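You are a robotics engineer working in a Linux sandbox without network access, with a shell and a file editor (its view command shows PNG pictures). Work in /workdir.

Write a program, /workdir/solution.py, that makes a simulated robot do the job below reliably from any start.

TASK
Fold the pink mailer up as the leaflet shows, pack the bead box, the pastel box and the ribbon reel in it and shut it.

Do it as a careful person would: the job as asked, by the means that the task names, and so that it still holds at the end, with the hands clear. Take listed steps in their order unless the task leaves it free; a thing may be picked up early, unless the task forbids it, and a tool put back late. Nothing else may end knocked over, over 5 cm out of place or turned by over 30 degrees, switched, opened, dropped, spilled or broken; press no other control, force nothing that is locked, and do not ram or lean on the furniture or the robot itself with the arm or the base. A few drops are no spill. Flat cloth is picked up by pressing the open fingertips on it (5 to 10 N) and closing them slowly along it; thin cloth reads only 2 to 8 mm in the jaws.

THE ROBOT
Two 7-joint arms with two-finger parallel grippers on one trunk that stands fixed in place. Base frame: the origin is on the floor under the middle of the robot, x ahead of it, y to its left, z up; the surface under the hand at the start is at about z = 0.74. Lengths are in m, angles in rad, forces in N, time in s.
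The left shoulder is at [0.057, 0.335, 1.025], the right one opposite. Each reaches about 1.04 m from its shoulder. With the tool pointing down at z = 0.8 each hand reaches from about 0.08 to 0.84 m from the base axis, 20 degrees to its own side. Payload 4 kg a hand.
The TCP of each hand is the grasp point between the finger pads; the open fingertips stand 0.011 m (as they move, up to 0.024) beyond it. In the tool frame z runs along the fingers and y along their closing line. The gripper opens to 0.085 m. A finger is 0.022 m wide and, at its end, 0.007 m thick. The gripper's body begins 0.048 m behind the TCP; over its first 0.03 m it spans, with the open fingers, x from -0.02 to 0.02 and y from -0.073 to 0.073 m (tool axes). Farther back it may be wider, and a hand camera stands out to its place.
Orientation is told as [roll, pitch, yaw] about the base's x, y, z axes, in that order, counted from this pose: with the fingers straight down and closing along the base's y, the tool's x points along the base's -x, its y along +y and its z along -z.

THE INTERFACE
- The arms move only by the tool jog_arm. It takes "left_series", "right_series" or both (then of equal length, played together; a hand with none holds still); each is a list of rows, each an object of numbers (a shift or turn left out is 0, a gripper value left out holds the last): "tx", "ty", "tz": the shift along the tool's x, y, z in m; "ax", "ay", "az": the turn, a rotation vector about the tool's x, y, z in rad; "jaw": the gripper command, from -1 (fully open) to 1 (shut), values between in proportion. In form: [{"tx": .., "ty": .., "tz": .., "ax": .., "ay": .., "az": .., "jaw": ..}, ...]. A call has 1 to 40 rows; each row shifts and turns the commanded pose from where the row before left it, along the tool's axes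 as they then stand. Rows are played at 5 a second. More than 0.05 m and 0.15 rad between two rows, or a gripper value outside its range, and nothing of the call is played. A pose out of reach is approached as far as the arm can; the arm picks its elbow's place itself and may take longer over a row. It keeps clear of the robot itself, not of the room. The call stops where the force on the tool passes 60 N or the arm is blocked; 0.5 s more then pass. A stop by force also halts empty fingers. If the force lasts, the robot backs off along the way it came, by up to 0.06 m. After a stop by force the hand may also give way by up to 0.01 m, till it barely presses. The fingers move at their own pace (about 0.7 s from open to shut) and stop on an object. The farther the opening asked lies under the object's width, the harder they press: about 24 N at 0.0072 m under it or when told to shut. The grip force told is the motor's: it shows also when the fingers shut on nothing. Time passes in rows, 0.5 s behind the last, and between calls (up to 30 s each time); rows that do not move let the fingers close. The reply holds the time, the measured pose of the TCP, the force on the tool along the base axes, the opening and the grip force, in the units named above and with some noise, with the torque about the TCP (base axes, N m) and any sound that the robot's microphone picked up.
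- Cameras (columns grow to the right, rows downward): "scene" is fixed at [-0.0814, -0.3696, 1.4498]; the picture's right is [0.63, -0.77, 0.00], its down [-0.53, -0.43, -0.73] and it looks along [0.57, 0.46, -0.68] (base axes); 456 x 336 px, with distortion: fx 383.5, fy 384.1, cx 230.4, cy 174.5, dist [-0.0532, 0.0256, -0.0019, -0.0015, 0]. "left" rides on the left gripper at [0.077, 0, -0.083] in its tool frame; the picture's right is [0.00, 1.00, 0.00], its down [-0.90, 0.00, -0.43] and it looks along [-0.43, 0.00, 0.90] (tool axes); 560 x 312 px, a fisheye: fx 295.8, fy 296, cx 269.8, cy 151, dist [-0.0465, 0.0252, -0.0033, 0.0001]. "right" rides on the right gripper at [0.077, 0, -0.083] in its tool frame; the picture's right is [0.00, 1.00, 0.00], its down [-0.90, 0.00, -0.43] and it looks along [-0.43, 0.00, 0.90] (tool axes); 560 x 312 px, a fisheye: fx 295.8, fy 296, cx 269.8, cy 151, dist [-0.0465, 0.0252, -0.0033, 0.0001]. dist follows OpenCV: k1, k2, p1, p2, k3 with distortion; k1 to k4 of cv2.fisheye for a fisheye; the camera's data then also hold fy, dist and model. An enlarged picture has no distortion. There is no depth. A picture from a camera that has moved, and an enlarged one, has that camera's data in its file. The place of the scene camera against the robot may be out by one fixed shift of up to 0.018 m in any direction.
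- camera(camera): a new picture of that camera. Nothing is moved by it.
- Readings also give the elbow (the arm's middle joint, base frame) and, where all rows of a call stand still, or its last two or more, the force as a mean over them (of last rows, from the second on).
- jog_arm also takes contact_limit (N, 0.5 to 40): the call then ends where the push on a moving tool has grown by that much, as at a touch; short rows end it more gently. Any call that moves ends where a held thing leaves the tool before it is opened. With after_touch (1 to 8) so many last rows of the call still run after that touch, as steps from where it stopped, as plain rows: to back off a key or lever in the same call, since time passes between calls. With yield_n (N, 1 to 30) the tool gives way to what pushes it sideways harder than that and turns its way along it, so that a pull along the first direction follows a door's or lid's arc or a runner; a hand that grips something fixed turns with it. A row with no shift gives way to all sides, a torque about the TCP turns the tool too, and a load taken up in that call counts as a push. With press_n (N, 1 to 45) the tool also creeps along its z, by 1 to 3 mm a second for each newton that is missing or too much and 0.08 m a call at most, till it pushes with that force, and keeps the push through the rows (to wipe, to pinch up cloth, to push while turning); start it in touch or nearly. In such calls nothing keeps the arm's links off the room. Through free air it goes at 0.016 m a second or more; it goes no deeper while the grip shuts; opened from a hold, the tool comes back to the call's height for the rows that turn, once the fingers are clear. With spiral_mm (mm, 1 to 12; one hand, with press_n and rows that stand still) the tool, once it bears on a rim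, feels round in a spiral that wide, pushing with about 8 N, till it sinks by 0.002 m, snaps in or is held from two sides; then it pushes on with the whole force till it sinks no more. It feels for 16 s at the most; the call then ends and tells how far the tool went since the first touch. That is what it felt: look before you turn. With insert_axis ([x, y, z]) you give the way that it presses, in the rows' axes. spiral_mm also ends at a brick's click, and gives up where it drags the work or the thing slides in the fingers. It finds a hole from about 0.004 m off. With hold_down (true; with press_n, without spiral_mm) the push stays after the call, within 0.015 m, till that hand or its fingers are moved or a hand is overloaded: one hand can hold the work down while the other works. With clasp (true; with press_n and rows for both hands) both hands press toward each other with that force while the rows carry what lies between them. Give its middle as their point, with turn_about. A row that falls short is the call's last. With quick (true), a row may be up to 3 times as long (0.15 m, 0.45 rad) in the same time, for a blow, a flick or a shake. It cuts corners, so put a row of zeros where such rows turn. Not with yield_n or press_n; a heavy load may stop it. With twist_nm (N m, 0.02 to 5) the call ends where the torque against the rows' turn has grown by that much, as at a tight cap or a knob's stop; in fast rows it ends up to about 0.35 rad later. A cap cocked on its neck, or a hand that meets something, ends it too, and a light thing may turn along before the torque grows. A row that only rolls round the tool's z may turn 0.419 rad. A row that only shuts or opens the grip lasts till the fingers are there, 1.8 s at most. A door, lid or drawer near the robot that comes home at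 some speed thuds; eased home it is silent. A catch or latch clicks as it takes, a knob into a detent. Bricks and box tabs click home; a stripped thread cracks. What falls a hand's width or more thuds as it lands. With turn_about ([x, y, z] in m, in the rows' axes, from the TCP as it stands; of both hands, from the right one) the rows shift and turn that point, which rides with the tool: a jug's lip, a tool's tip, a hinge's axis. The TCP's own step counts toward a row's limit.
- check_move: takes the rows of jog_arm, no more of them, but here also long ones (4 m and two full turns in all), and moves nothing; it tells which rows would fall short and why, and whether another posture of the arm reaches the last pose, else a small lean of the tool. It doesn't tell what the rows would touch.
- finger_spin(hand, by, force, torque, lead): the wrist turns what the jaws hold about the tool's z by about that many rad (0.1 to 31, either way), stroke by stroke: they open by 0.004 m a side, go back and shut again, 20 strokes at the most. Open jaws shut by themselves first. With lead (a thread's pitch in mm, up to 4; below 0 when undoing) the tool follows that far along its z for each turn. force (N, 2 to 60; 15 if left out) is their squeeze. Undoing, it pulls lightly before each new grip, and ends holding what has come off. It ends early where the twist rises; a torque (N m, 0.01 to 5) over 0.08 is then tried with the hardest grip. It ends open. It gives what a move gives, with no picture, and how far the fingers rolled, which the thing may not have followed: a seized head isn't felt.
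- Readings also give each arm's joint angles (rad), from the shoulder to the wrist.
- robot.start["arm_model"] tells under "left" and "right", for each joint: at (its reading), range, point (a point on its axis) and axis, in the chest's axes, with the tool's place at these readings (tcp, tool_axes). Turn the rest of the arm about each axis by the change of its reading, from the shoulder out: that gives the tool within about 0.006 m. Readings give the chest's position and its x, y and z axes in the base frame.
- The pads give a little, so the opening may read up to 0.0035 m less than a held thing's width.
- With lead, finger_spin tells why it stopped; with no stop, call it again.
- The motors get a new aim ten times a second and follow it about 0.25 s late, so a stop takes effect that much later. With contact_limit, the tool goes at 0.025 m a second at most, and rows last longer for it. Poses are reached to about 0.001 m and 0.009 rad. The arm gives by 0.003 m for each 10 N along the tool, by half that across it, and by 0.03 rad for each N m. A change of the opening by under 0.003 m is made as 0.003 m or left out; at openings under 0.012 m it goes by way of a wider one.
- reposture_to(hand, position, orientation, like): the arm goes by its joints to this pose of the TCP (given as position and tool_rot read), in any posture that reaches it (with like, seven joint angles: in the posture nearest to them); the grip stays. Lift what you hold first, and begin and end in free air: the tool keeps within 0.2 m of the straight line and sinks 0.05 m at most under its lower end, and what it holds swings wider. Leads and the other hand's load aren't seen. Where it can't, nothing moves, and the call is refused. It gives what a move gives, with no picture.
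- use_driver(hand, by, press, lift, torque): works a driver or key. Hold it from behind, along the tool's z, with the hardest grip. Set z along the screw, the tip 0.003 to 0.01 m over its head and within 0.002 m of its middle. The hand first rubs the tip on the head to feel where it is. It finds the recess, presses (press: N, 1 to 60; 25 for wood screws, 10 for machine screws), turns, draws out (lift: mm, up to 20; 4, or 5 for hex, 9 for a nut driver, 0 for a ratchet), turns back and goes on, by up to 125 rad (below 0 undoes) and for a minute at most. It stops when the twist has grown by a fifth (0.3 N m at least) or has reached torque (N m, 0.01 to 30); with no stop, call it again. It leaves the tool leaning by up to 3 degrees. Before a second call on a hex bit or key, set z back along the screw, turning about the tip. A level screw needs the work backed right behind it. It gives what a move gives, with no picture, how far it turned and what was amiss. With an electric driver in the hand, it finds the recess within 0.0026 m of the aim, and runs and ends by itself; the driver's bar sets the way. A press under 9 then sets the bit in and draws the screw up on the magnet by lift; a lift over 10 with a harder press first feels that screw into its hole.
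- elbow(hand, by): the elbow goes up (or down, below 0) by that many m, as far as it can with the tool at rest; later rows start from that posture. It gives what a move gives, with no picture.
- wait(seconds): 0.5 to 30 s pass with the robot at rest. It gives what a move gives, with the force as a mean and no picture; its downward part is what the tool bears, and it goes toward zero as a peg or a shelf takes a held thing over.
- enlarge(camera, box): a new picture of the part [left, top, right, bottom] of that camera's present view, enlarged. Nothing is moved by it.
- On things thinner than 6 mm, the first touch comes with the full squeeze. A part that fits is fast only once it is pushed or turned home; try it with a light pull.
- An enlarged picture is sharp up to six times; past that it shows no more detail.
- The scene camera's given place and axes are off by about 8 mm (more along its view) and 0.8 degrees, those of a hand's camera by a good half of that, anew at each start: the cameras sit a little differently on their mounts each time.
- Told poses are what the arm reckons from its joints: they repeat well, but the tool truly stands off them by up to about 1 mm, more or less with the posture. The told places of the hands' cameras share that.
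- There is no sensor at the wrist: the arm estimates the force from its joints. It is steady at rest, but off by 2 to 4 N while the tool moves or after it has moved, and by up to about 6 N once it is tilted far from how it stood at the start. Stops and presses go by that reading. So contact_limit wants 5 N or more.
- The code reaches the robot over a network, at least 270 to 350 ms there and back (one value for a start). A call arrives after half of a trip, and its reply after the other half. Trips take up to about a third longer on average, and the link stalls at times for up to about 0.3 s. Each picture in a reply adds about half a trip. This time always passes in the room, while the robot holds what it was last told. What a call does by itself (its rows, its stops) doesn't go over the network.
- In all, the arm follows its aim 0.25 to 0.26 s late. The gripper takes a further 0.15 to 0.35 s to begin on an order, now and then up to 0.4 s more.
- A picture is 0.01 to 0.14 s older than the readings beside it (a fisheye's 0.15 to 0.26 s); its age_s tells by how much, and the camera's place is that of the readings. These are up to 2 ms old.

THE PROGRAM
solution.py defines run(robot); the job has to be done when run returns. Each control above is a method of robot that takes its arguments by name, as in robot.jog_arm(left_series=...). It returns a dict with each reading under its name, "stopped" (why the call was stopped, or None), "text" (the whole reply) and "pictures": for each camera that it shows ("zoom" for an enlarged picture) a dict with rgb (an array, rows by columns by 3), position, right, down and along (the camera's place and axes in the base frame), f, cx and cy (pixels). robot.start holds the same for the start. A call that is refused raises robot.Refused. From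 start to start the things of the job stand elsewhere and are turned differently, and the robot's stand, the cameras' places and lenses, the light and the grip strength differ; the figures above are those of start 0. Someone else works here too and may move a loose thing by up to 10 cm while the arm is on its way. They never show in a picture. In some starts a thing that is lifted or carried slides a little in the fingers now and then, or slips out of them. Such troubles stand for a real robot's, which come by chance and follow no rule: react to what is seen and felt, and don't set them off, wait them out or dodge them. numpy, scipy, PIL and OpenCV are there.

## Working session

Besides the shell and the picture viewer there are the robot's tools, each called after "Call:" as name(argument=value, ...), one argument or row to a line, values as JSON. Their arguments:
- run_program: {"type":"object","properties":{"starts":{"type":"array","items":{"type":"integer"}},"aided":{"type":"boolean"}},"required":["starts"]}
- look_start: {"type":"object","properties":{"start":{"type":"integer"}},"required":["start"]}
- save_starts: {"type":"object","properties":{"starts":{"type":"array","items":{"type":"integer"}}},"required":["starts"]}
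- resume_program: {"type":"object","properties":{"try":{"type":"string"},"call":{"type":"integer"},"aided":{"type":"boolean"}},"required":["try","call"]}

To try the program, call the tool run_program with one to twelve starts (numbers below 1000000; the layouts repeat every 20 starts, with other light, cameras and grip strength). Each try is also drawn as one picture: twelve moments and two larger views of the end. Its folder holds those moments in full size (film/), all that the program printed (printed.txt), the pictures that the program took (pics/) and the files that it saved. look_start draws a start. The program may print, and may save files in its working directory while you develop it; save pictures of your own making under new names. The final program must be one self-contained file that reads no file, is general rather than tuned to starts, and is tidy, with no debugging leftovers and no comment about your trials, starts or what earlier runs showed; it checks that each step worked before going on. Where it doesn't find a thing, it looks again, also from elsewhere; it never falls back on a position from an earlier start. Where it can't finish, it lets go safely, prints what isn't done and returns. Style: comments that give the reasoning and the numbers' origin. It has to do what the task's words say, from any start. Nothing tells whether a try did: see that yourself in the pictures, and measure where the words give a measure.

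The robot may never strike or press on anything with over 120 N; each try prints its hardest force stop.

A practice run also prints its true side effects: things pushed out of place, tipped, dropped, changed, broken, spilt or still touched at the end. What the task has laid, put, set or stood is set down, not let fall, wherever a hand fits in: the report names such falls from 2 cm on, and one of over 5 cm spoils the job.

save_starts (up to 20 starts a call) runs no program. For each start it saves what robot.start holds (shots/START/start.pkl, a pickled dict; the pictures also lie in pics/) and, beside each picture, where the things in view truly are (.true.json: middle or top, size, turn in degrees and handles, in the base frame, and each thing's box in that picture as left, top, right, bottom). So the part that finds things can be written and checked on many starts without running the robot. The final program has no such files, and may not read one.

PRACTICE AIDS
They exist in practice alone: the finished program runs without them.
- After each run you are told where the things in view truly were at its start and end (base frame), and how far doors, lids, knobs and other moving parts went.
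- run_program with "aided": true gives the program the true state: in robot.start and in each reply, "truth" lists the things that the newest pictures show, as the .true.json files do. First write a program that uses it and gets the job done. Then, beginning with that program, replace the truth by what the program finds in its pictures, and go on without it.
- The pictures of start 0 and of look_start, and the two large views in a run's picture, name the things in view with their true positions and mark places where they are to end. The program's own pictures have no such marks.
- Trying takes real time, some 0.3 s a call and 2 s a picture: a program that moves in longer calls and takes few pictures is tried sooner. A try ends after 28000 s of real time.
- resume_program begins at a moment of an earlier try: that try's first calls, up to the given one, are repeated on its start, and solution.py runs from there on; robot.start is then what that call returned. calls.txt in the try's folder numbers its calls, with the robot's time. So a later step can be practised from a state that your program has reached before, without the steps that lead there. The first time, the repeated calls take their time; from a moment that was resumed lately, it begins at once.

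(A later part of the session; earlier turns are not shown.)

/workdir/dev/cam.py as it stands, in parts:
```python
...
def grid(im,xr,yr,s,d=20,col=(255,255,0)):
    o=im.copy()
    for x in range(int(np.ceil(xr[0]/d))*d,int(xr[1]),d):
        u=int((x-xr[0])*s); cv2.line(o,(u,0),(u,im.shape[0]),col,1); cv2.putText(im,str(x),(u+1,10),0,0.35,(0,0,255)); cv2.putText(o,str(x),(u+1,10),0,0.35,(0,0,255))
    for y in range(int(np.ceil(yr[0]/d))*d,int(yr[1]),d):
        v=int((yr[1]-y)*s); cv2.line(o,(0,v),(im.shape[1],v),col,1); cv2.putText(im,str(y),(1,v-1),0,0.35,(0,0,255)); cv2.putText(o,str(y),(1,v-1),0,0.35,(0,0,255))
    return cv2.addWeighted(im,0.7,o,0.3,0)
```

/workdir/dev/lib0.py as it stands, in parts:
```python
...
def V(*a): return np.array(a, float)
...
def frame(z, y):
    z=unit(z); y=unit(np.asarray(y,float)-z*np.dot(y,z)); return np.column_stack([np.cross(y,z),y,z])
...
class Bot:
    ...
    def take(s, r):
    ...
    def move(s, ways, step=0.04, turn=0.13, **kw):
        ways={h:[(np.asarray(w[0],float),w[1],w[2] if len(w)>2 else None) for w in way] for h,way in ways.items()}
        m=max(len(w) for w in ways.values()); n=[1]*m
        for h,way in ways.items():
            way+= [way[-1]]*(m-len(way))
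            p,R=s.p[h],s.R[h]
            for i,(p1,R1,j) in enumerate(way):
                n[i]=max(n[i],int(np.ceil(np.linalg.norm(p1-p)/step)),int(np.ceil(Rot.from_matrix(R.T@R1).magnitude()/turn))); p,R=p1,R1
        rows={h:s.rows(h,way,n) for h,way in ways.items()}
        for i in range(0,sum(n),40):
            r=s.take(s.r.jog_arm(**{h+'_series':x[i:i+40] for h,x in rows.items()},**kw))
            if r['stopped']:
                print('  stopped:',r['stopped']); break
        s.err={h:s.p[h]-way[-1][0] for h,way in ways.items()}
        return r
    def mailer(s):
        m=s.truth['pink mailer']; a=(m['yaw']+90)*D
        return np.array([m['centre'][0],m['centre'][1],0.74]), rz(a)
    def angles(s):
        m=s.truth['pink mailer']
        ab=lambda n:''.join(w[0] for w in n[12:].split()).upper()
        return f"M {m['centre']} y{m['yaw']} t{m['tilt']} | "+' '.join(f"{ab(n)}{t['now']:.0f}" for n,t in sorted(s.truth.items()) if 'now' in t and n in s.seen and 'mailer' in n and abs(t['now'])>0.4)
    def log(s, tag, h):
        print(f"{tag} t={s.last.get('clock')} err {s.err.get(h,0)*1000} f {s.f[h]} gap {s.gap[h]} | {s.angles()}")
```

View /workdir/dev/a.png

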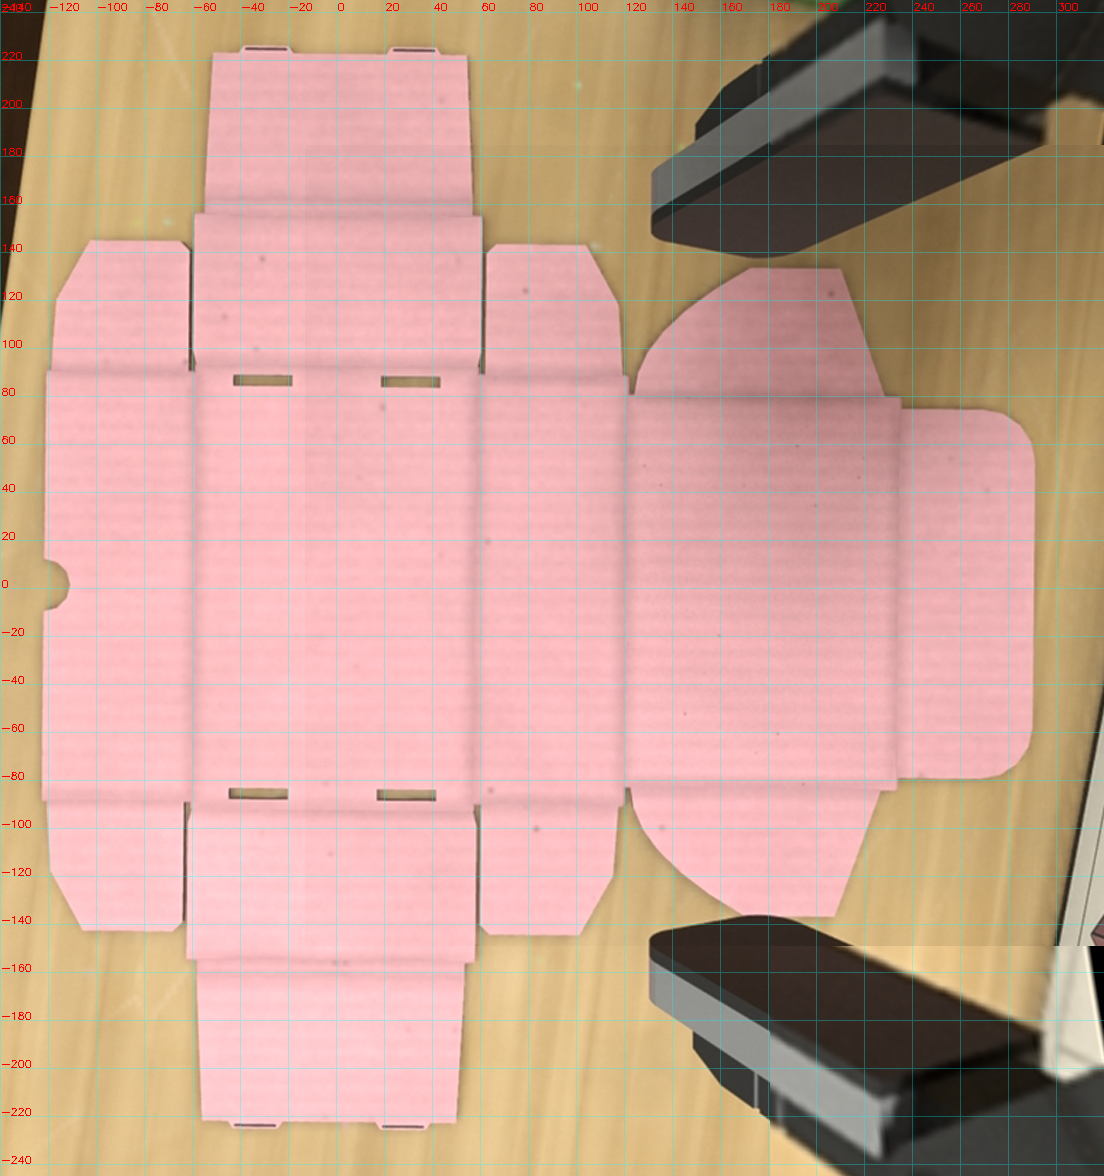

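View /workdir/dev/b.png

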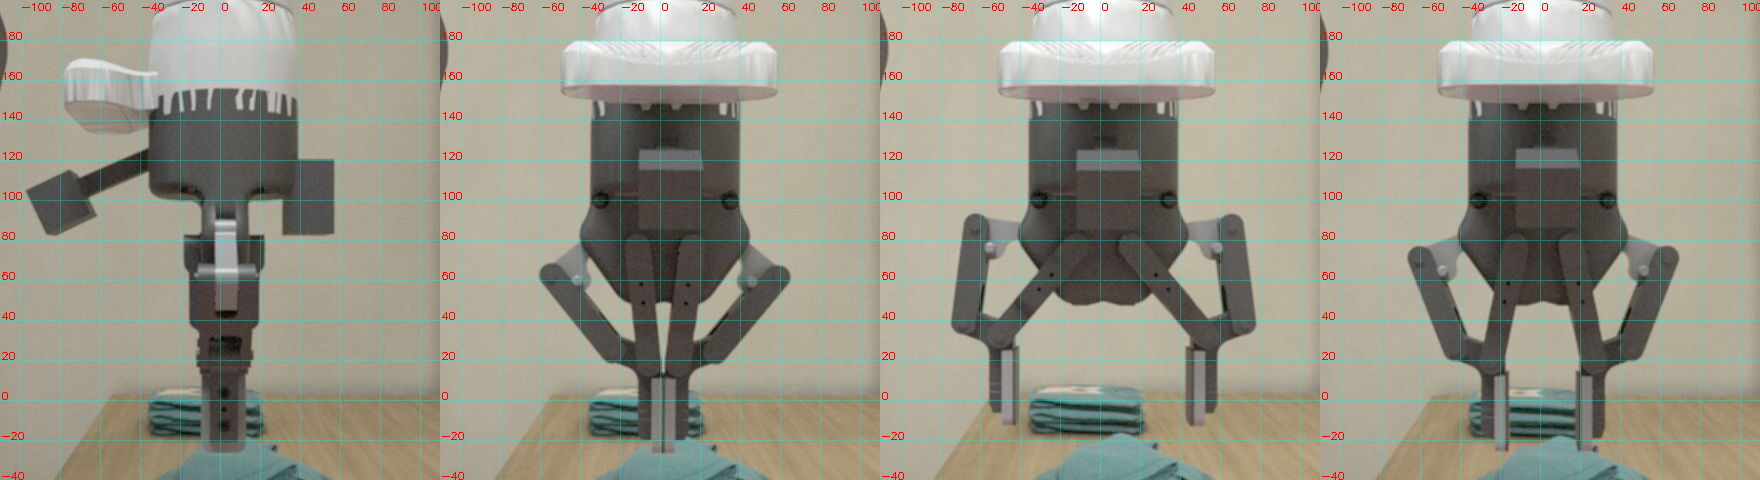

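```bash
cd /workdir
cat > dev/e3.py <<'EOF'
def run(robot):
    b=Bot(robot)
    c,M=b.mailer()
    W=lambda x,y,z: c+M@V(x,y,z)/1000
    def tip(p,R,gap=0): return p-R[:,2]*0.0245
    Rr=M@frame(V(0,np.sin(30*D),-np.cos(30*D)),V(0,1,0))
    Rl=M@frame(V(0,-np.sin(8*D),-np.cos(8*D)),V(0,1,0))
    r=b.move({'right':[(tip(W(0,-40,60),Rr),Rr,1),(tip(W(0,-40,15),Rr),Rr,1)],'left':[(tip(W(0,240,60),Rl),Rl,1),(tip(W(0,240,12),Rl),Rl,1)]})
    r=b.move({'right':[(tip(W(0,-40,-10),Rr),Rr,1)]},step=0.002,contact_limit=6)
    r=b.take(robot.jog_arm(right_series=[{}]*5,press_n=12,hold_down=True))
    r=b.move({'left':[(tip(W(0,240,-10),Rl),Rl,1)]},step=0.002,contact_limit=6)
    b.take(robot.camera(camera='left'))
    z0=(b.p['left']+Rl[:,2]*0.0245)[2]*1000-740; print('z0',z0)
    r=b.move({'left':[(tip(W(0,232,z0+0.3),Rl),Rl,1)]},step=0.003); b.log('a','left')
    r=b.move({'left':[(tip(W(0,228,z0+0.3),Rl),Rl,1)]},step=0.002); b.log('b','left')
    L=222.5-93.3-1.5
    for a in (2,5,10,20,30):
        r=b.move({'left':[(tip(W(0,93.3+7+L*np.cos(a*D),z0+0.3+L*np.sin(a*D)),Rl),Rl,1)]},step=0.004); b.log(f'arc {a}','left')
    b.take(robot.camera(camera='right')); print(b.angles())
    b.move({'left':[(tip(W(0,260,60),Rl),Rl,1)]}); b.log('free','left')
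    for i in range(3):
        b.take(robot.wait(seconds=5)); b.log('wait','left')
EOF
cat dev/lib0.py dev/e3.py > solution.py
```

```text
(no output)
```

Call:
run_program(
  starts=[11],
  aided=true,
)

```text
start 11: the program ran to its end; ended at 40 s after 17 calls; force stops 0; side effects: order box is still touched; picture: runs/005_start11/film.png
truly, at the start (base frame, m): pink mailer middle [0.406, 0.041, 0.741], turned -82.0 degrees; bead box middle [0.427, -0.313, 0.749], turned 42.0 degrees; pink mailer inside top [0.41, 0.041, 0.743], turned -82.0 degrees; pastel box middle [0.556, 0.334, 0.748], turned -3.0 degrees; ribbon reel middle [0.589, -0.267, 0.749], turned 51.0 degrees; pink mailer left back ear middle [0.479, 0.168, 0.741], turned to 0.0 degrees (shut 90.0, open 0.0); pink mailer left lid wing middle [0.57, 0.169, 0.741], turned to 0.0 degrees (shut 90.0, open 0.0); pink mailer left outer wall middle [0.389, 0.165, 0.741], turned to -0.0 degrees (shut 90.0, open 0.0); pink mailer left wall top middle [0.385, 0.199, 0.741], turned to 0.0 degrees (shut 90.0, open 0.0); pink mailer left inner wall middle [0.38, 0.233, 0.741], turned to 0.0 degrees (shut 90.0, open 0.0); pink mailer back wall middle [0.495, 0.053, 0.741], turned to -0.0 degrees (shut 90.0, open 0.0); pink mailer lid middle [0.584, 0.064, 0.741], turned to -0.0 degrees (shut 90.0, open 0.0); pink mailer tuck flap middle [0.668, 0.076, 0.741], turned to -0.0 degrees (shut 90.0, open 0.0); pink mailer right inner wall middle [0.431, -0.152, 0.741], turned to 0.0 degrees (shut 90.0, open 0.0); pink mailer left front ear middle [0.302, 0.144, 0.741], turned to -0.0 degrees (shut 90.0, open 0.0); pink mailer right wall top middle [0.427, -0.118, 0.741], turned to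 0.0 degrees (shut 90.0, open 0.0)
truly, at the end (base frame, m): pink mailer middle [0.406, 0.041, 0.741], turned -82.0 degrees; bead box middle [0.427, -0.313, 0.749], turned 42.0 degrees; pink mailer inside top [0.41, 0.042, 0.743], turned -82.0 degrees; pastel box middle [0.556, 0.334, 0.748], turned -3.0 degrees; ribbon reel middle [0.589, -0.267, 0.749], turned 51.0 degrees; pink mailer right outer wall middle [0.422, -0.083, 0.742], turned to 0.0 degrees (shut 90.0, open 0.0); pink mailer back wall middle [0.496, 0.053, 0.741], turned to 0.0 degrees (shut 90.0, open 0.0); pink mailer left inner wall middle [0.38, 0.234, 0.742], turned to -0.4 degrees (shut 90.0, open 0.0); pink mailer front wall middle [0.316, 0.029, 0.742], turned to 0.0 degrees (shut 90.0, open 0.0); pink mailer right wall top middle [0.427, -0.117, 0.742], turned to -0.0 degrees (shut 90.0, open 0.0); pink mailer right back ear middle [0.51, -0.062, 0.742], turned to 0.0 degrees (shut 90.0, open 0.0); pink mailer right front ear middle [0.333, -0.086, 0.742], turned to 0.0 degrees (shut 90.0, open 0.0); pink mailer left wall top middle [0.385, 0.2, 0.742], turned to -0.4 degrees (shut 90.0, open 0.0); pink mailer right inner wall middle [0.432, -0.151, 0.742], turned to -0.0 degrees (shut 90.0, open 0.0); pink mailer left outer wall middle [0.389, 0.165, 0.742], turned to 0.4 degrees (shut 90.0, open 0.0); pink mailer lid middle [0.584, 0.065, 0.742], turned to -0.0 degrees (shut 90.0, open 0.0)
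truly, parts that move: pink mailer left back ear turns from 90 (shut) to 0 (open) degrees: 0 at the start, 0 to 0 on the way, 0 at the end; pink mailer left lid wing turns from 90 (shut) to 0 (open) degrees: 0 at the start, 0 to 0 on the way, 0 at the end; pink mailer left outer wall turns from 90 (shut) to 0 (open) degrees: -0 at the start, -0 to 10.1 on the way, 0.4 at the end; pink mailer left wall top turns from 90 (shut) to 0 (open) degrees: 0 at the start, -0.4 to 10.1 on the way, -0.4 at the end; pink mailer left inner wall turns from 90 (shut) to 0 (open) degrees: 0 at the start, -0.4 to 9.6 on the way, -0.4 at the end; pink mailer back wall turns from 90 (shut) to 0 (open) degrees: -0 at the start, -0 to -0 on the way, 0 at the end; pink mailer lid turns from 90 (shut) to 0 (open) degrees: -0 at the start, -0 to -0 on the way, -0 at the end; pink mailer tuck flap turns from 90 (shut) to 0 (open) degrees: -0 at the start, -0 to -0 on the way, -0 at the end
  stopped: stopped in row 9 (right hand): the force on the tool changed by as much as was asked; the commanded pose now lies on the row's line, as far along as the tool got
  stopped: stopped in row 9 (left hand): the force on the tool changed by as much as was asked; the commanded pose now lies on the row's line, as far along as the tool got
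z0 -0.1615676841684035
a t=11.8 err [0.5627 0.6813 0.    ] f [-0.6  1.8  3.8] gap 0.0 | M [0.406, 0.041, 0.741] y-82.0 t0 | 
b t=13.2 err [0.006  1.7423 0.1   ] f [0.6 4.8 3.1] gap 0.0 | M [0.406, 0.041, 0.741] y-82.0 t0 | 
arc 2 t=14.4 err [-0.1048  1.1194 -0.5567] f [0.3 6.6 2.2] gap 0.0 | M [0.406, 0.041, 0.741] y-82.0 t0 | LIW2 LWT2
arc 5 t=15.5 err [-0.7616  0.2235  0.2702] f [-1.3  7.   2.9] gap 0.0 | M [0.406, 0.041, 0.741] y-82.0 t0 | LIW4 LOW1 LWT4
arc 10 t=16.9 err [-0.564  -0.6365  0.4251] f [-1.2  4.9  1.9] gap 0.0 | M [0.406, 0.041, 0.741] y-82.0 t0 | LIW7 LOW3 LWT7
arc 20 t=18.9 err [ 0.2342 -1.2314  0.024 ] f [0.1 3.  1.6] gap 0.0 | M [0.406, 0.041, 0.741] y-82.0 t0 | LIW10 LOW10 LWT10
arc 30 t=20.9 err [ 1.025  -0.5156  0.15  ] f [1.8 1.1 2.8] gap 0.0 | M [0.406, 0.041, 0.741] y-82.0 t0 | 
M [0.406, 0.041, 0.741] y-82.0 t0 | 
free t=22.5 err [-0.6404 -0.6463 -0.0616] f [ 1.  -0.7  3. ] gap 0.0 | M [0.406, 0.041, 0.741] y-82.0 t0 | 
wait t=28.3 err [-0.6404 -0.6463 -0.0616] f [ 1.4 -0.7  2.6] gap 0.0 | M [0.406, 0.041, 0.741] y-82.0 t0 | 
wait t=34.1 err [-0.6404 -0.6463 -0.0616] f [ 1.5 -0.7  2.6] gap 0.0 | M [0.406, 0.041, 0.741] y-82.0 t0 | 
wait t=39.9 err [-0.6404 -0.6463 -0.0616] f [ 1.3 -0.5  2.6] gap 0.0 | M [0.406, 0.041, 0.741] y-82.0 t0 |
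```

```bash
cd /workdir; python3 - <<'EOF'
s=open('dev/lib0.py').read()
s=s.replace("print('  stopped:',r['stopped']); break","print('  stopped:',r['stopped'][:70]); break")
s=s.replace("err {s.err.get(h,0)*1000}","err {np.round(s.err.get(h,0)*1000,1)}")
s=s.replace("{t['now']:.0f}","{t['now']:.1f}")
s=s.replace("ab=lambda n:''.join(w[0] for w in n[12:].split()).upper()","ab=lambda n:''.join(w[0] for w in n[12:].split()).upper() if n!='pink mailer lid' else 'LID'")
open('dev/lib0.py','w').write(s)
EOF
cat > dev/e4.py <<'EOF'
def run(robot):
    b=Bot(robot)
    c,M=b.mailer()
    W=lambda x,y,z: c+M@V(x,y,z)/1000
    def tip(p,R,gap=0): return p-R[:,2]*0.0245
    Rr=M@frame(V(0,np.sin(40*D),-np.cos(40*D)),V(0,1,0))
    Rl=M@frame(V(0.05,0,-1),V(0,1,0))
    r=b.move({'right':[(tip(W(35,-60,60),Rr),Rr,1),(tip(W(35,-60,18),Rr),Rr,1)],'left':[(tip(W(-140,65,60),Rl),Rl,1),(tip(W(-140,65,12),Rl),Rl,1)]}); print(b.err)
    r=b.move({'right':[(tip(W(35,-60,-10),Rr),Rr,1)]},step=0.002,contact_limit=6)
    r=b.take(robot.jog_arm(right_series=[{}]*5,press_n=12,hold_down=True))
    b.take(robot.camera(camera='left'));b.take(robot.camera(camera='right'))
    z0=0.5
    r=b.move({'left':[(tip(W(-137,65,z0),Rl),Rl,1)]},step=0.003); b.log('a','left')
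    r=b.move({'left':[(tip(W(-131,65,z0),Rl),Rl,1)]},step=0.002); b.log('b','left')
    L=63.2-2
    arc=lambda a:(tip(W(-58.8-11-L*np.cos(a*D),65,z0+L*np.sin(a*D)),Rl),Rl,1)
    for a in (5,10,20,30):
        r=b.move({'left':[arc(a)]},step=0.004); b.log(f'arc {a}','left')
    # leading lower corner on the outer face, 45 mm from the crease
    def push(a,r=45):
        a=a*D; return (tip(W(-58.8-11-r*np.cos(a)-1.5*np.sin(a),65,1.5+r*np.sin(a)-1.5*np.cos(a)),Rl),Rl,1)
    b.move({'left':[(tip(W(-58.8-11-45,65,26),Rl),Rl,1)]},step=0.004); b.log('in','left')
    b.move({'left':[(tip(W(-58.8-11-15,65,40),Rl),Rl,1)]},step=0.006); b.log('in','left')
    b.move({'left':[(tip(W(-58.8-11-65,65,12),Rl),Rl,1)]},step=0.01); b.log('rel','left')
    b.move({'left':[(tip(W(-58.8-11-1.5,65,40),Rl),Rl,1)]},step=0.01); b.log('in','left')
    b.move({'left':[(tip(W(-58.8-11-65,65,12),Rl),Rl,1)]},step=0.01); b.log('rel','left')
    b.take(robot.wait(seconds=10)); b.log('wait','left')
    for a in (105,120,135,150,165):
        b.move({'left':[push(90)]+[push(x) for x in range(105,a+1,15)]},step=0.01); b.log(f'in {a}','left')
        b.move({'left':[push(x) for x in range(a-15,89,-15)]+[(tip(W(-58.8-11-50,65,40),Rl),Rl,1)]},step=0.01); b.log('rel','left')
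    for i in range(3):
        b.take(robot.wait(seconds=20)); b.log('wait','left')
EOF
cat dev/lib0.py dev/e4.py > solution.py
```

```text
(no output)
```

Call:
run_program(
  starts=[11],
  aided=true,
)

```text
start 11: the program ran to its end; ended at 130 s after 30 calls; force stops 0; side effects: order box is still touched; picture: runs/006_start11/film.png
truly, at the start (base frame, m): pink mailer middle [0.406, 0.041, 0.741], turned -82.0 degrees; bead box middle [0.427, -0.313, 0.749], turned 42.0 degrees; pink mailer inside top [0.41, 0.041, 0.743], turned -82.0 degrees; pastel box middle [0.556, 0.334, 0.748], turned -3.0 degrees; ribbon reel middle [0.589, -0.267, 0.749], turned 51.0 degrees; pink mailer left back ear middle [0.479, 0.168, 0.741], turned to 0.0 degrees (shut 90.0, open 0.0); pink mailer left lid wing middle [0.57, 0.169, 0.741], turned to 0.0 degrees (shut 90.0, open 0.0); pink mailer left outer wall middle [0.389, 0.165, 0.741], turned to -0.0 degrees (shut 90.0, open 0.0); pink mailer left wall top middle [0.385, 0.199, 0.741], turned to 0.0 degrees (shut 90.0, open 0.0); pink mailer left inner wall middle [0.38, 0.233, 0.741], turned to 0.0 degrees (shut 90.0, open 0.0); pink mailer back wall middle [0.495, 0.053, 0.741], turned to -0.0 degrees (shut 90.0, open 0.0); pink mailer lid middle [0.584, 0.064, 0.741], turned to -0.0 degrees (shut 90.0, open 0.0); pink mailer tuck flap middle [0.668, 0.076, 0.741], turned to -0.0 degrees (shut 90.0, open 0.0); pink mailer right inner wall middle [0.431, -0.152, 0.741], turned to 0.0 degrees (shut 90.0, open 0.0); pink mailer left front ear middle [0.302, 0.144, 0.741], turned to -0.0 degrees (shut 90.0, open 0.0); pink mailer right wall top middle [0.427, -0.118, 0.741], turned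 to 0.0 degrees (shut 90.0, open 0.0)
truly, at the end (base frame, m): pink mailer middle [0.407, 0.045, 0.741], turned -83.0 degrees; bead box middle [0.427, -0.313, 0.749], turned 42.0 degrees; pink mailer inside top [0.411, 0.045, 0.743], turned -83.0 degrees; pastel box middle [0.556, 0.334, 0.748], turned -3.0 degrees; ribbon reel middle [0.589, -0.267, 0.749], turned 51.0 degrees; pink mailer right outer wall middle [0.423, -0.079, 0.742], turned to 0.0 degrees (shut 90.0, open 0.0); pink mailer right back ear middle [0.51, -0.059, 0.742], turned to 0.0 degrees (shut 90.0, open 0.0); pink mailer left front ear middle [0.304, 0.149, 0.742], turned to 0.0 degrees (shut 90.0, open 0.0); pink mailer front wall middle [0.317, 0.033, 0.742], turned to -0.0 degrees (shut 90.0, open 0.0); pink mailer back wall middle [0.497, 0.056, 0.741], turned to 0.0 degrees (shut 90.0, open 0.0); pink mailer right wall top middle [0.427, -0.114, 0.742], turned to -0.0 degrees (shut 90.0, open 0.0); pink mailer right inner wall middle [0.432, -0.148, 0.742], turned to -0.0 degrees (shut 90.0, open 0.0); pink mailer right front ear middle [0.333, -0.082, 0.742], turned to 0.0 degrees (shut 90.0, open 0.0); pink mailer right lid wing middle [0.599, -0.037, 0.741], turned to 0.0 degrees (shut 90.0, open 0.0); pink mailer left outer wall middle [0.391, 0.169, 0.742], turned to 0.0 degrees (shut 90.0, open 0.0); pink mailer lid middle [0.585, 0.067, 0.742], turned to -0.0 degrees (shut 90.0, open 0.0)
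truly, parts that move: pink mailer left back ear turns from 90 (shut) to 0 (open) degrees: 0 at the start, 0 to 0 on the way, -0 at the end; pink mailer left lid wing turns from 90 (shut) to 0 (open) degrees: 0 at the start, 0 to 0 on the way, 0 at the end; pink mailer left outer wall turns from 90 (shut) to 0 (open) degrees: -0 at the start, -0 to -0 on the way, 0 at the end; pink mailer left wall top turns from 90 (shut) to 0 (open) degrees: 0 at the start, 0 to 0 on the way, -0 at the end; pink mailer left inner wall turns from 90 (shut) to 0 (open) degrees: 0 at the start, 0 to 0 on the way, 0 at the end; pink mailer back wall turns from 90 (shut) to 0 (open) degrees: -0 at the start, -0 to -0 on the way, 0 at the end; pink mailer lid turns from 90 (shut) to 0 (open) degrees: -0 at the start, -0 to -0 on the way, -0 at the end; pink mailer tuck flap turns from 90 (shut) to 0 (open) degrees: -0 at the start, -0 to -0 on the way, -0 at the end
d: stopped in row 9 (right hand): the force on the tool changed by as muc
a t=9.7 err [-0.3  0.5 -0.3] f [0.2 0.7 3.7] gap 0.0 | M [0.406, 0.043, 0.741] y-82.0 t0 | 
b t=11.3 err [-0.2 -0.2  0.1] f [-1.8  1.1  3. ] gap 0.0 | M [0.407, 0.043, 0.742] y-83.0 t0 | 
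arc 5 t=12.6 err [ 0.5  0.  -0.1] f [-0.8  0.8  1.4] gap 0.0 | M [0.407, 0.043, 0.741] y-83.0 t0 | 
arc 10 t=13.8 err [-0.   0.1  0.3] f [0.2 0.  1.6] gap 0.0 | M [0.407, 0.043, 0.741] y-83.0 t0 | 
arc 20 t=15.2 err [ 0.2 -0.3  0.2] f [0.8 1.2 1.4] gap 0.0 | M [0.407, 0.043, 0.741] y-83.0 t0 | 
arc 30 t=16.6 err [-0.2  0.3  0.3] f [-0.7 -0.2  1.7] gap 0.0 | M [0.407, 0.043, 0.741] y-83.0 t0 | 
in t=17.9 err [ 0.3  0.1 -0.3] f [ 0.  -0.6  1.3] gap 0.0 | M [0.407, 0.043, 0.741] y-83.0 t0 | 
in t=19.9 err [-0.1  0.2 -0.7] f [0.1 1.2 2.1] gap 0.0 | M [0.407, 0.044, 0.741] y-83.0 t0 | 
rel t=21.9 err [-0.3  0.1  0.9] f [0.  0.5 1.7] gap 0.0 | M [0.407, 0.044, 0.741] y-83.0 t0 | 
in t=24.1 err [ 0.6  0.3 -0.9] f [0.  0.3 2.9] gap 0.0 | M [0.407, 0.044, 0.741] y-83.0 t0 | 
rel t=26.2 err [ 0.1 -0.2  0.2] f [-0.6  1.   3. ] gap 0.0 | M [0.407, 0.044, 0.741] y-83.0 t0 | 
wait t=37.0 err [ 0.1 -0.2  0.2] f [-0.5  1.   2.6] gap 0.0 | M [0.407, 0.044, 0.741] y-83.0 t0 | 
in 105 t=39.8 err [0.1 0.7 0.7] f [-0.9  1.   2.8] gap 0.0 | M [0.407, 0.044, 0.741] y-83.0 t0 | 
rel t=42.0 err [-0.4  0.6 -0.3] f [1.3 1.2 2. ] gap 0.0 | M [0.407, 0.044, 0.741] y-83.0 t0 | 
in 120 t=44.6 err [ 0.1 -0.4 -0.6] f [0.  1.8 2.7] gap 0.0 | M [0.407, 0.044, 0.741] y-83.0 t0 | 
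rel t=47.1 err [-0.6 -0.2  0.9] f [ 1.  -0.8  3.1] gap 0.0 | M [0.407, 0.044, 0.741] y-83.0 t0 | 
in 135 t=50.1 err [ 0.4  0.1 -1.2] f [0.  0.  2.3] gap 0.0 | M [0.407, 0.044, 0.741] y-83.0 t0 | 
rel t=53.1 err [-0.6  0.6  1.3] f [1.1 0.4 3. ] gap 0.0 | M [0.407, 0.044, 0.741] y-83.0 t0 | 
in 150 t=56.5 err [ 0.4 -0.4 -0.2] f [-0.8  1.   4.1] gap 0.0 | M [0.407, 0.044, 0.741] y-83.0 t0 | 
rel t=59.9 err [-1.  -0.4  0.2] f [2.2 1.5 2.4] gap 0.0 | M [0.407, 0.044, 0.741] y-83.0 t0 | 
in 165 t=63.6 err [ 0.3  0.1 -1. ] f [-0.7  0.7  2.7] gap 0.0 | M [0.407, 0.044, 0.741] y-83.0 t0 | 
rel t=67.4 err [-0.5  0.8  0.1] f [0.8 0.4 2.2] gap 0.0 | M [0.407, 0.044, 0.741] y-83.0 t0 | 
wait t=88.2 err [-0.5  0.8  0.1] f [0.5 0.4 2.1] gap 0.0 | M [0.407, 0.044, 0.741] y-83.0 t0 | 
wait t=109.0 err [-0.5  0.8  0.1] f [0.5 0.3 2.2] gap 0.0 | M [0.407, 0.044, 0.741] y-83.0 t0 | 
wait t=129.8 err [-0.5  0.8  0.1] f [0.4 0.6 2.1] gap 0.0 | M [0.407, 0.045, 0.741] y-83.0 t0 |
```

```bash
cd /workdir; python3 - <<'EOF'
s=open('dev/e4.py').read()
s=s.replace("35,-60","45,10").replace(",65,",",30,").replace("L=63.2-2","L=63.2-2.5").replace("-131,","-130.5,")
s=s.replace("    r=b.take(robot.jog_arm(right_series=[{}]*5,press_n=12,hold_down=True))\n","    b.move({'right':[(b.p['right']-V(0,0,0.003),Rr,1)]}); b.log('hold','right')\n")
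s=s.replace("seconds=20","seconds=10")
open('dev/e4.py','w').write(s)
EOF
cat dev/lib0.py dev/e4.py > solution.py
```

```text
(no output)
```

Call:
run_program(
  starts=[11],
  aided=true,
)

```text
start 11: the program ran to its end; ended at 99 s after 30 calls; force stops 0; side effects: order box is still touched; picture: runs/007_start11/film.png
truly, at the start (base frame, m): pink mailer middle [0.406, 0.041, 0.741], turned -82.0 degrees; bead box middle [0.427, -0.313, 0.749], turned 42.0 degrees; pink mailer inside top [0.41, 0.041, 0.743], turned -82.0 degrees; pastel box middle [0.556, 0.334, 0.748], turned -3.0 degrees; ribbon reel middle [0.589, -0.267, 0.749], turned 51.0 degrees; pink mailer left back ear middle [0.479, 0.168, 0.741], turned to 0.0 degrees (shut 90.0, open 0.0); pink mailer left lid wing middle [0.57, 0.169, 0.741], turned to 0.0 degrees (shut 90.0, open 0.0); pink mailer left outer wall middle [0.389, 0.165, 0.741], turned to -0.0 degrees (shut 90.0, open 0.0); pink mailer left wall top middle [0.385, 0.199, 0.741], turned to 0.0 degrees (shut 90.0, open 0.0); pink mailer left inner wall middle [0.38, 0.233, 0.741], turned to 0.0 degrees (shut 90.0, open 0.0); pink mailer back wall middle [0.495, 0.053, 0.741], turned to -0.0 degrees (shut 90.0, open 0.0); pink mailer lid middle [0.584, 0.064, 0.741], turned to -0.0 degrees (shut 90.0, open 0.0); pink mailer tuck flap middle [0.668, 0.076, 0.741], turned to -0.0 degrees (shut 90.0, open 0.0); pink mailer right inner wall middle [0.431, -0.152, 0.741], turned to 0.0 degrees (shut 90.0, open 0.0); pink mailer left front ear middle [0.302, 0.144, 0.741], turned to -0.0 degrees (shut 90.0, open 0.0); pink mailer right wall top middle [0.427, -0.118, 0.741], turned to 0.0 degrees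 (shut 90.0, open 0.0)
truly, at the end (base frame, m): pink mailer middle [0.408, 0.041, 0.741], turned -82.0 degrees; bead box middle [0.427, -0.313, 0.749], turned 42.0 degrees; pink mailer inside top [0.412, 0.042, 0.743], turned -82.0 degrees; pastel box middle [0.556, 0.334, 0.748], turned -3.0 degrees; ribbon reel middle [0.589, -0.267, 0.749], turned 51.0 degrees; pink mailer back wall middle [0.498, 0.053, 0.741], turned to 0.0 degrees (shut 90.0, open 0.0); pink mailer front wall middle [0.319, 0.03, 0.742], turned to 0.9 degrees (shut 90.0, open 0.0); pink mailer left front ear middle [0.304, 0.145, 0.742], turned to -0.0 degrees (shut 90.0, open 0.0); pink mailer right back ear middle [0.512, -0.062, 0.741], turned to 0.0 degrees (shut 90.0, open 0.0); pink mailer right outer wall middle [0.424, -0.082, 0.741], turned to 0.0 degrees (shut 90.0, open 0.0); pink mailer left back ear middle [0.481, 0.168, 0.742], turned to 0.0 degrees (shut 90.0, open 0.0); pink mailer lid middle [0.586, 0.065, 0.741], turned to -0.0 degrees (shut 90.0, open 0.0); pink mailer left outer wall middle [0.392, 0.165, 0.741], turned to 0.0 degrees (shut 90.0, open 0.0); pink mailer right front ear middle [0.335, -0.085, 0.742], turned to -0.0 degrees (shut 90.0, open 0.0); pink mailer right wall top middle [0.429, -0.117, 0.742], turned to -0.0 degrees (shut 90.0, open 0.0); pink mailer right lid wing middle [0.6, -0.039, 0.741], turned to -0.0 degrees (shut 90.0, open 0.0)
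truly, parts that move: pink mailer left back ear turns from 90 (shut) to 0 (open) degrees: 0 at the start, 0 to 0 on the way, 0 at the end; pink mailer left lid wing turns from 90 (shut) to 0 (open) degrees: 0 at the start, 0 to 0 on the way, 0 at the end; pink mailer left outer wall turns from 90 (shut) to 0 (open) degrees: -0 at the start, -0 to -0 on the way, 0 at the end; pink mailer left wall top turns from 90 (shut) to 0 (open) degrees: 0 at the start, 0 to 0 on the way, -0 at the end; pink mailer left inner wall turns from 90 (shut) to 0 (open) degrees: 0 at the start, 0 to 0 on the way, 0 at the end; pink mailer back wall turns from 90 (shut) to 0 (open) degrees: -0 at the start, -0 to 0.3 on the way, 0 at the end; pink mailer lid turns from 90 (shut) to 0 (open) degrees: -0 at the start, -0 to -0 on the way, -0 at the end; pink mailer tuck flap turns from 90 (shut) to 0 (open) degrees: -0 at the start, -0 to -0 on the way, -0 at the end
0 | M [0.406, 0.041, 0.741] y-82.0 t0 | 
b t=11.0 err [-1.2  0.1  0.5] f [-2.3  0.4  1.6] gap 0.0 | M [0.407, 0.041, 0.741] y-82.0 t0 | 
arc 5 t=12.2 err [ 0.1  0.3 -1.4] f [-3.2 -0.2  0.6] gap 0.0 | M [0.408, 0.041, 0.742] y-82.0 t0 | FW2.0
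arc 10 t=13.4 err [1.  0.2 1.7] f [0.9 0.2 2.5] gap 0.0 | M [0.408, 0.041, 0.741] y-82.0 t0 | FW1.0
arc 20 t=14.8 err [ 0.4 -0.5  0.1] f [1.5 0.9 1.7] gap 0.0 | M [0.408, 0.041, 0.741] y-82.0 t0 | FW1.0
arc 30 t=16.1 err [-0.7  0.5 -0.5] f [1.1 1.6 2.5] gap 0.0 | M [0.408, 0.041, 0.741] y-82.0 t0 | FW1.0
in t=17.5 err [ 0.3 -0.7 -0.4] f [ 0.  -0.1  1.3] gap 0.0 | M [0.408, 0.041, 0.741] y-82.0 t0 | FW1.0
in t=19.5 err [-0.3  0.7 -0.1] f [-0.1  1.5  3.1] gap 0.0 | M [0.408, 0.041, 0.741] y-82.0 t0 | FW1.0
rel t=21.4 err [0.7 0.  0. ] f [-1.4  1.3  2.4] gap 0.0 | M [0.408, 0.041, 0.741] y-82.0 t0 | FW1.0
in t=23.6 err [-0.2 -0.1  0.7] f [0.  0.6 1.4] gap 0.0 | M [0.408, 0.041, 0.741] y-82.0 t0 | FW1.0
rel t=25.8 err [ 0.3  0.2 -1. ] f [-0.5  0.5  1.9] gap 0.0 | M [0.408, 0.041, 0.741] y-82.0 t0 | FW1.0
wait t=36.6 err [ 0.3  0.2 -1. ] f [-0.4  0.8  1.9] gap 0.0 | M [0.408, 0.041, 0.741] y-82.0 t0 | FW1.0
in 105 t=39.4 err [-0.2  0.4 -0.1] f [0.8 0.9 1.6] gap 0.0 | M [0.408, 0.041, 0.741] y-82.0 t0 | FW1.0
rel t=41.5 err [ 0.2 -0.8 -0.1] f [0.9 0.3 3. ] gap 0.0 | M [0.408, 0.041, 0.741] y-82.0 t0 | FW1.0
in 120 t=44.1 err [ 0.1  0.4 -0.4] f [-0.2  0.   1.7] gap 0.0 | M [0.408, 0.041, 0.741] y-82.0 t0 | FW1.0
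rel t=46.7 err [-0.9 -0.6  0.5] f [1.6 1.7 2.8] gap 0.0 | M [0.408, 0.041, 0.741] y-82.0 t0 | FW1.0
in 135 t=49.7 err [-0.4  0.5 -0.3] f [-0.7  0.1  2.4] gap 0.0 | M [0.408, 0.041, 0.741] y-82.0 t0 | FW1.0
rel t=52.6 err [ 0.5 -0.2  0.1] f [1.4 0.1 1.8] gap 0.0 | M [0.408, 0.041, 0.741] y-82.0 t0 | FW1.0
in 150 t=56.0 err [ 0.2 -0.2 -0.4] f [0.5 1.3 2.5] gap 0.0 | M [0.408, 0.041, 0.741] y-82.0 t0 | FW1.0
rel t=59.4 err [-0.6 -0.1 -0.3] f [ 0.8 -0.1  2.5] gap 0.0 | M [0.408, 0.041, 0.741] y-82.0 t0 | FW1.0
in 165 t=63.2 err [ 0.6 -0.3  0.1] f [-1.   1.1  3.2] gap 0.0 | M [0.408, 0.041, 0.741] y-82.0 t0 | FW1.0
rel t=67.0 err [-0.7 -0.1 -0.2] f [-0.6  0.5  2.7] gap 0.0 | M [0.408, 0.041, 0.741] y-82.0 t0 | FW1.0
wait t=77.7 err [-0.7 -0.1 -0.2] f [-0.4  0.7  2.6] gap 0.0 | M [0.408, 0.041, 0.741] y-82.0 t0 | FW1.0
wait t=88.5 err [-0.7 -0.1 -0.2] f [-0.4  0.5  2.6] gap 0.0 | M [0.408, 0.041, 0.741] y-82.0 t0 | FW1.0
wait t=99.3 err [-0.7 -0.1 -0.2] f [-0.3  0.5  2.7] gap 0.0 | M [0.408, 0.041, 0.741] y-82.0 t0 | FW0.9
```

```bash
cd /workdir; cat > dev/e4.py <<'EOF'
def run(robot):
    b=Bot(robot)
    c,M=b.mailer()
    W=lambda x,y,z: c+M@V(x,y,z)/1000
    def tip(p,R,gap=0): return p-R[:,2]*0.0245
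    Rr=M@frame(V(0,np.sin(40*D),-np.cos(40*D)),V(1,0,0))
    Rr=M@frame(V(0,np.sin(35*D),-np.cos(35*D)),V(0,1,0))
    Rl=M@frame(V(0.08,0,-1),V(1,0,0))
    r=b.move({'right':[(tip(W(45,10,60),Rr),Rr,1),(tip(W(45,10,12),Rr),Rr,1)],'left':[(tip(W(-140,30,60),Rl),Rl,1),(tip(W(-140,30,8),Rl),Rl,1)]}); print(b.err)
    r=b.move({'right':[(tip(W(45,10,-10),Rr),Rr,1)]},step=0.003,contact_limit=6)
    b.move({'right':[(b.p['right']-V(0,0,0.004),Rr,1)]}); b.log('hold','right')
    b.take(robot.camera(camera='right'))
    z0=0.8
    r=b.move({'left':[(tip(W(-134,30,z0),Rl),Rl,1),(tip(W(-124,30,z0),Rl),Rl,1)]},step=0.004); b.log('a','left')
    L=63.2-5.5
    arc=lambda a:(tip(W(-58.8-7-L*np.cos(a*D),30,z0+L*np.sin(a*D)),Rl),Rl,1)
    for a in (5,15,30,45):
        r=b.move({'left':[arc(a)]},step=0.004); b.log(f'arc {a}','left')
    def push(a,r=45):
        a=a*D; return (tip(W(-58.8-7-r*np.cos(a)-1.5*np.sin(a),30,1.5+r*np.sin(a)-1.5*np.cos(a)),Rl),Rl,1)
    b.move({'left':[(tip(W(-58.8-7-65,30,8),Rl),Rl,1)]},step=0.02); b.log('rel','left')
    b.move({'left':[(tip(W(-58.8-7-50,30,8),Rl),Rl,1),push(90)]},step=0.015); b.log('in','left')
    b.move({'left':[(tip(W(-58.8-7-50,30,20),Rl),Rl,1)]},step=0.02); b.log('rel','left')
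    for a in (120,150,165):
        b.move({'left':[push(90)]+[push(x) for x in range(105,a+1,15)]},step=0.02); b.log(f'in {a}','left')
        b.move({'left':[push(x) for x in range(a-15,89,-15)]+[(tip(W(-58.8-7-40,30,40),Rl),Rl,1)]},step=0.02); b.log('rel','left')
    b.take(robot.wait(seconds=5)); b.log('wait','left')
EOF
cat dev/lib0.py dev/e4.py > solution.py
```

```text
(no output)
```

Call:
run_program(
  starts=[11],
  aided=true,
)

```text
start 11: the program ran to its end; ended at 37 s after 19 calls; force stops 0; side effects: order box is still touched; picture: runs/008_start11/film.png
truly, at the start (base frame, m): pink mailer middle [0.406, 0.041, 0.741], turned -82.0 degrees; bead box middle [0.427, -0.313, 0.749], turned 42.0 degrees; pink mailer inside top [0.41, 0.041, 0.743], turned -82.0 degrees; pastel box middle [0.556, 0.334, 0.748], turned -3.0 degrees; ribbon reel middle [0.589, -0.267, 0.749], turned 51.0 degrees; pink mailer left back ear middle [0.479, 0.168, 0.741], turned to 0.0 degrees (shut 90.0, open 0.0); pink mailer left lid wing middle [0.57, 0.169, 0.741], turned to 0.0 degrees (shut 90.0, open 0.0); pink mailer left outer wall middle [0.389, 0.165, 0.741], turned to -0.0 degrees (shut 90.0, open 0.0); pink mailer left wall top middle [0.385, 0.199, 0.741], turned to 0.0 degrees (shut 90.0, open 0.0); pink mailer left inner wall middle [0.38, 0.233, 0.741], turned to 0.0 degrees (shut 90.0, open 0.0); pink mailer back wall middle [0.495, 0.053, 0.741], turned to -0.0 degrees (shut 90.0, open 0.0); pink mailer lid middle [0.584, 0.064, 0.741], turned to -0.0 degrees (shut 90.0, open 0.0); pink mailer tuck flap middle [0.668, 0.076, 0.741], turned to -0.0 degrees (shut 90.0, open 0.0); pink mailer right inner wall middle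 [0.431, -0.152, 0.741], turned to 0.0 degrees (shut 90.0, open 0.0); pink mailer left front ear middle [0.302, 0.144, 0.741], turned to -0.0 degrees (shut 90.0, open 0.0); pink mailer right wall top middle [0.427, -0.118, 0.741], turned to 0.0 degrees (shut 90.0, open 0.0)
truly, at the end (base frame, m): pink mailer middle [0.406, 0.041, 0.741], turned -82.0 degrees; bead box middle [0.427, -0.313, 0.749], turned 42.0 degrees; pink mailer inside top [0.41, 0.042, 0.743], turned -82.0 degrees; pastel box middle [0.556, 0.334, 0.748], turned -3.0 degrees; ribbon reel middle [0.589, -0.267, 0.749], turned 51.0 degrees; pink mailer back wall middle [0.496, 0.053, 0.741], turned to 0.0 degrees (shut 90.0, open 0.0); pink mailer front wall middle [0.316, 0.029, 0.742], turned to -0.0 degrees (shut 90.0, open 0.0); pink mailer left front ear middle [0.302, 0.144, 0.741], turned to 0.0 degrees (shut 90.0, open 0.0); pink mailer right back ear middle [0.509, -0.062, 0.741], turned to 0.0 degrees (shut 90.0, open 0.0); pink mailer left back ear middle [0.479, 0.168, 0.741], turned to 0.0 degrees (shut 90.0, open 0.0); pink mailer right outer wall middle [0.422, -0.083, 0.742], turned to 0.0 degrees (shut 90.0, open 0.0); pink mailer lid middle [0.584, 0.065, 0.741], turned to -0.0 degrees (shut 90.0, open 0.0); pink mailer left outer wall middle [0.389, 0.165, 0.741], turned to 0.0 degrees (shut 90.0, open 0.0); pink mailer right front ear middle [0.333, -0.086, 0.742], turned to -0.0 degrees (shut 90.0, open 0.0); pink mailer right wall top middle [0.427, -0.117, 0.742], turned to -0.0 degrees (shut 90.0, open 0.0); pink mailer right lid wing middle [0.598, -0.04, 0.742], turned to -0.0 degrees (shut 90.0, open 0.0)
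truly, parts that move: pink mailer left back ear turns from 90 (shut) to 0 (open) degrees: 0 at the start, 0 to 0 on the way, 0 at the end; pink mailer left lid wing turns from 90 (shut) to 0 (open) degrees: 0 at the start, 0 to 0 on the way, 0 at the end; pink mailer left outer wall turns from 90 (shut) to 0 (open) degrees: -0 at the start, -0 to -0 on the way, 0 at the end; pink mailer left wall top turns from 90 (shut) to 0 (open) degrees: 0 at the start, 0 to 0 on the way, -0 at the end; pink mailer left inner wall turns from 90 (shut) to 0 (open) degrees: 0 at the start, 0 to 0 on the way, 0 at the end; pink mailer back wall turns from 90 (shut) to 0 (open) degrees: -0 at the start, -0 to -0 on the way, 0 at the end; pink mailer lid turns from 90 (shut) to 0 (open) degrees: -0 at the start, -0 to -0 on the way, -0 at the end; pink mailer tuck flap turns from 90 (shut) to 0 (open) degrees: -0 at the start, -0 to -0 on the way, -0 at the end
{'right': array([-0.0003,  0.0003, -0.0004]), 'left': array([-0.0006, -0.0001,  0.0002])}
  stopped: stopped in row 5 (right hand): the force on the tool changed by as muc
hold t=6.4 err [-0.1 -0.3  3.4] f [-2.1 -1.7  8.8] gap 0.0 | M [0.406, 0.041, 0.741] y-82.0 t0 | 
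a t=8.8 err [-1.  -0.1  0.9] f [-1.5  1.7  5.8] gap 0.0 | M [0.406, 0.041, 0.741] y-82.0 t0 | 
arc 5 t=10.0 err [ 0.9  0.  -1.2] f [-0.3  0.2  2.3] gap 0.0 | M [0.406, 0.041, 0.741] y-82.0 t0 | 
arc 15 t=11.4 err [-0.5  0.2  0. ] f [0.4 0.3 2.5] gap 0.0 | M [0.406, 0.041, 0.741] y-82.0 t0 | 
arc 30 t=13.2 err [ 0.3 -0.3 -0.3] f [0.6 0.4 1.7] gap 0.0 | M [0.406, 0.041, 0.741] y-82.0 t0 | 
arc 45 t=14.7 err [-0.   0.1  0.4] f [1.2 1.3 1.5] gap 0.0 | M [0.406, 0.041, 0.741] y-82.0 t0 | 
rel t=16.1 err [-0.2  0.3 -0.2] f [-0.3  0.8  3.3] gap 0.0 | M [0.406, 0.041, 0.741] y-82.0 t0 | 
in t=18.3 err [0.4 0.4 0.4] f [-0.3 -0.4  1.3] gap 0.0 | M [0.406, 0.041, 0.741] y-82.0 t0 | 
rel t=19.7 err [-0.5  0.2 -0.3] f [1.2 0.5 2.4] gap 0.0 | M [0.406, 0.041, 0.741] y-82.0 t0 | 
in 120 t=21.4 err [ 0.9 -0.4  0.1] f [-1.4  1.6  2.6] gap 0.0 | M [0.406, 0.041, 0.741] y-82.0 t0 | 
rel t=23.0 err [-0.3 -0.   0.5] f [0.1 1.4 2.6] gap 0.0 | M [0.406, 0.041, 0.741] y-82.0 t0 | 
in 150 t=25.0 err [-0.9  0.6 -1.3] f [-0.6 -0.6  3.4] gap 0.0 | M [0.406, 0.041, 0.741] y-82.0 t0 | 
rel t=27.0 err [ 0.8 -0.   1. ] f [1.3 0.4 2. ] gap 0.0 | M [0.406, 0.041, 0.741] y-82.0 t0 | 
in 165 t=29.1 err [-0.2 -0.2 -1.3] f [0.7 1.8 2.1] gap 0.0 | M [0.406, 0.041, 0.741] y-82.0 t0 | 
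rel t=31.3 err [ 0.3 -0.4  0.8] f [ 0.3 -0.3  3. ] gap 0.0 | M [0.406, 0.041, 0.741] y-82.0 t0 | 
wait t=37.1 err [ 0.3 -0.4  0.8] f [ 0.5 -0.3  3. ] gap 0.0 | M [0.406, 0.041, 0.741] y-82.0 t0 |
```

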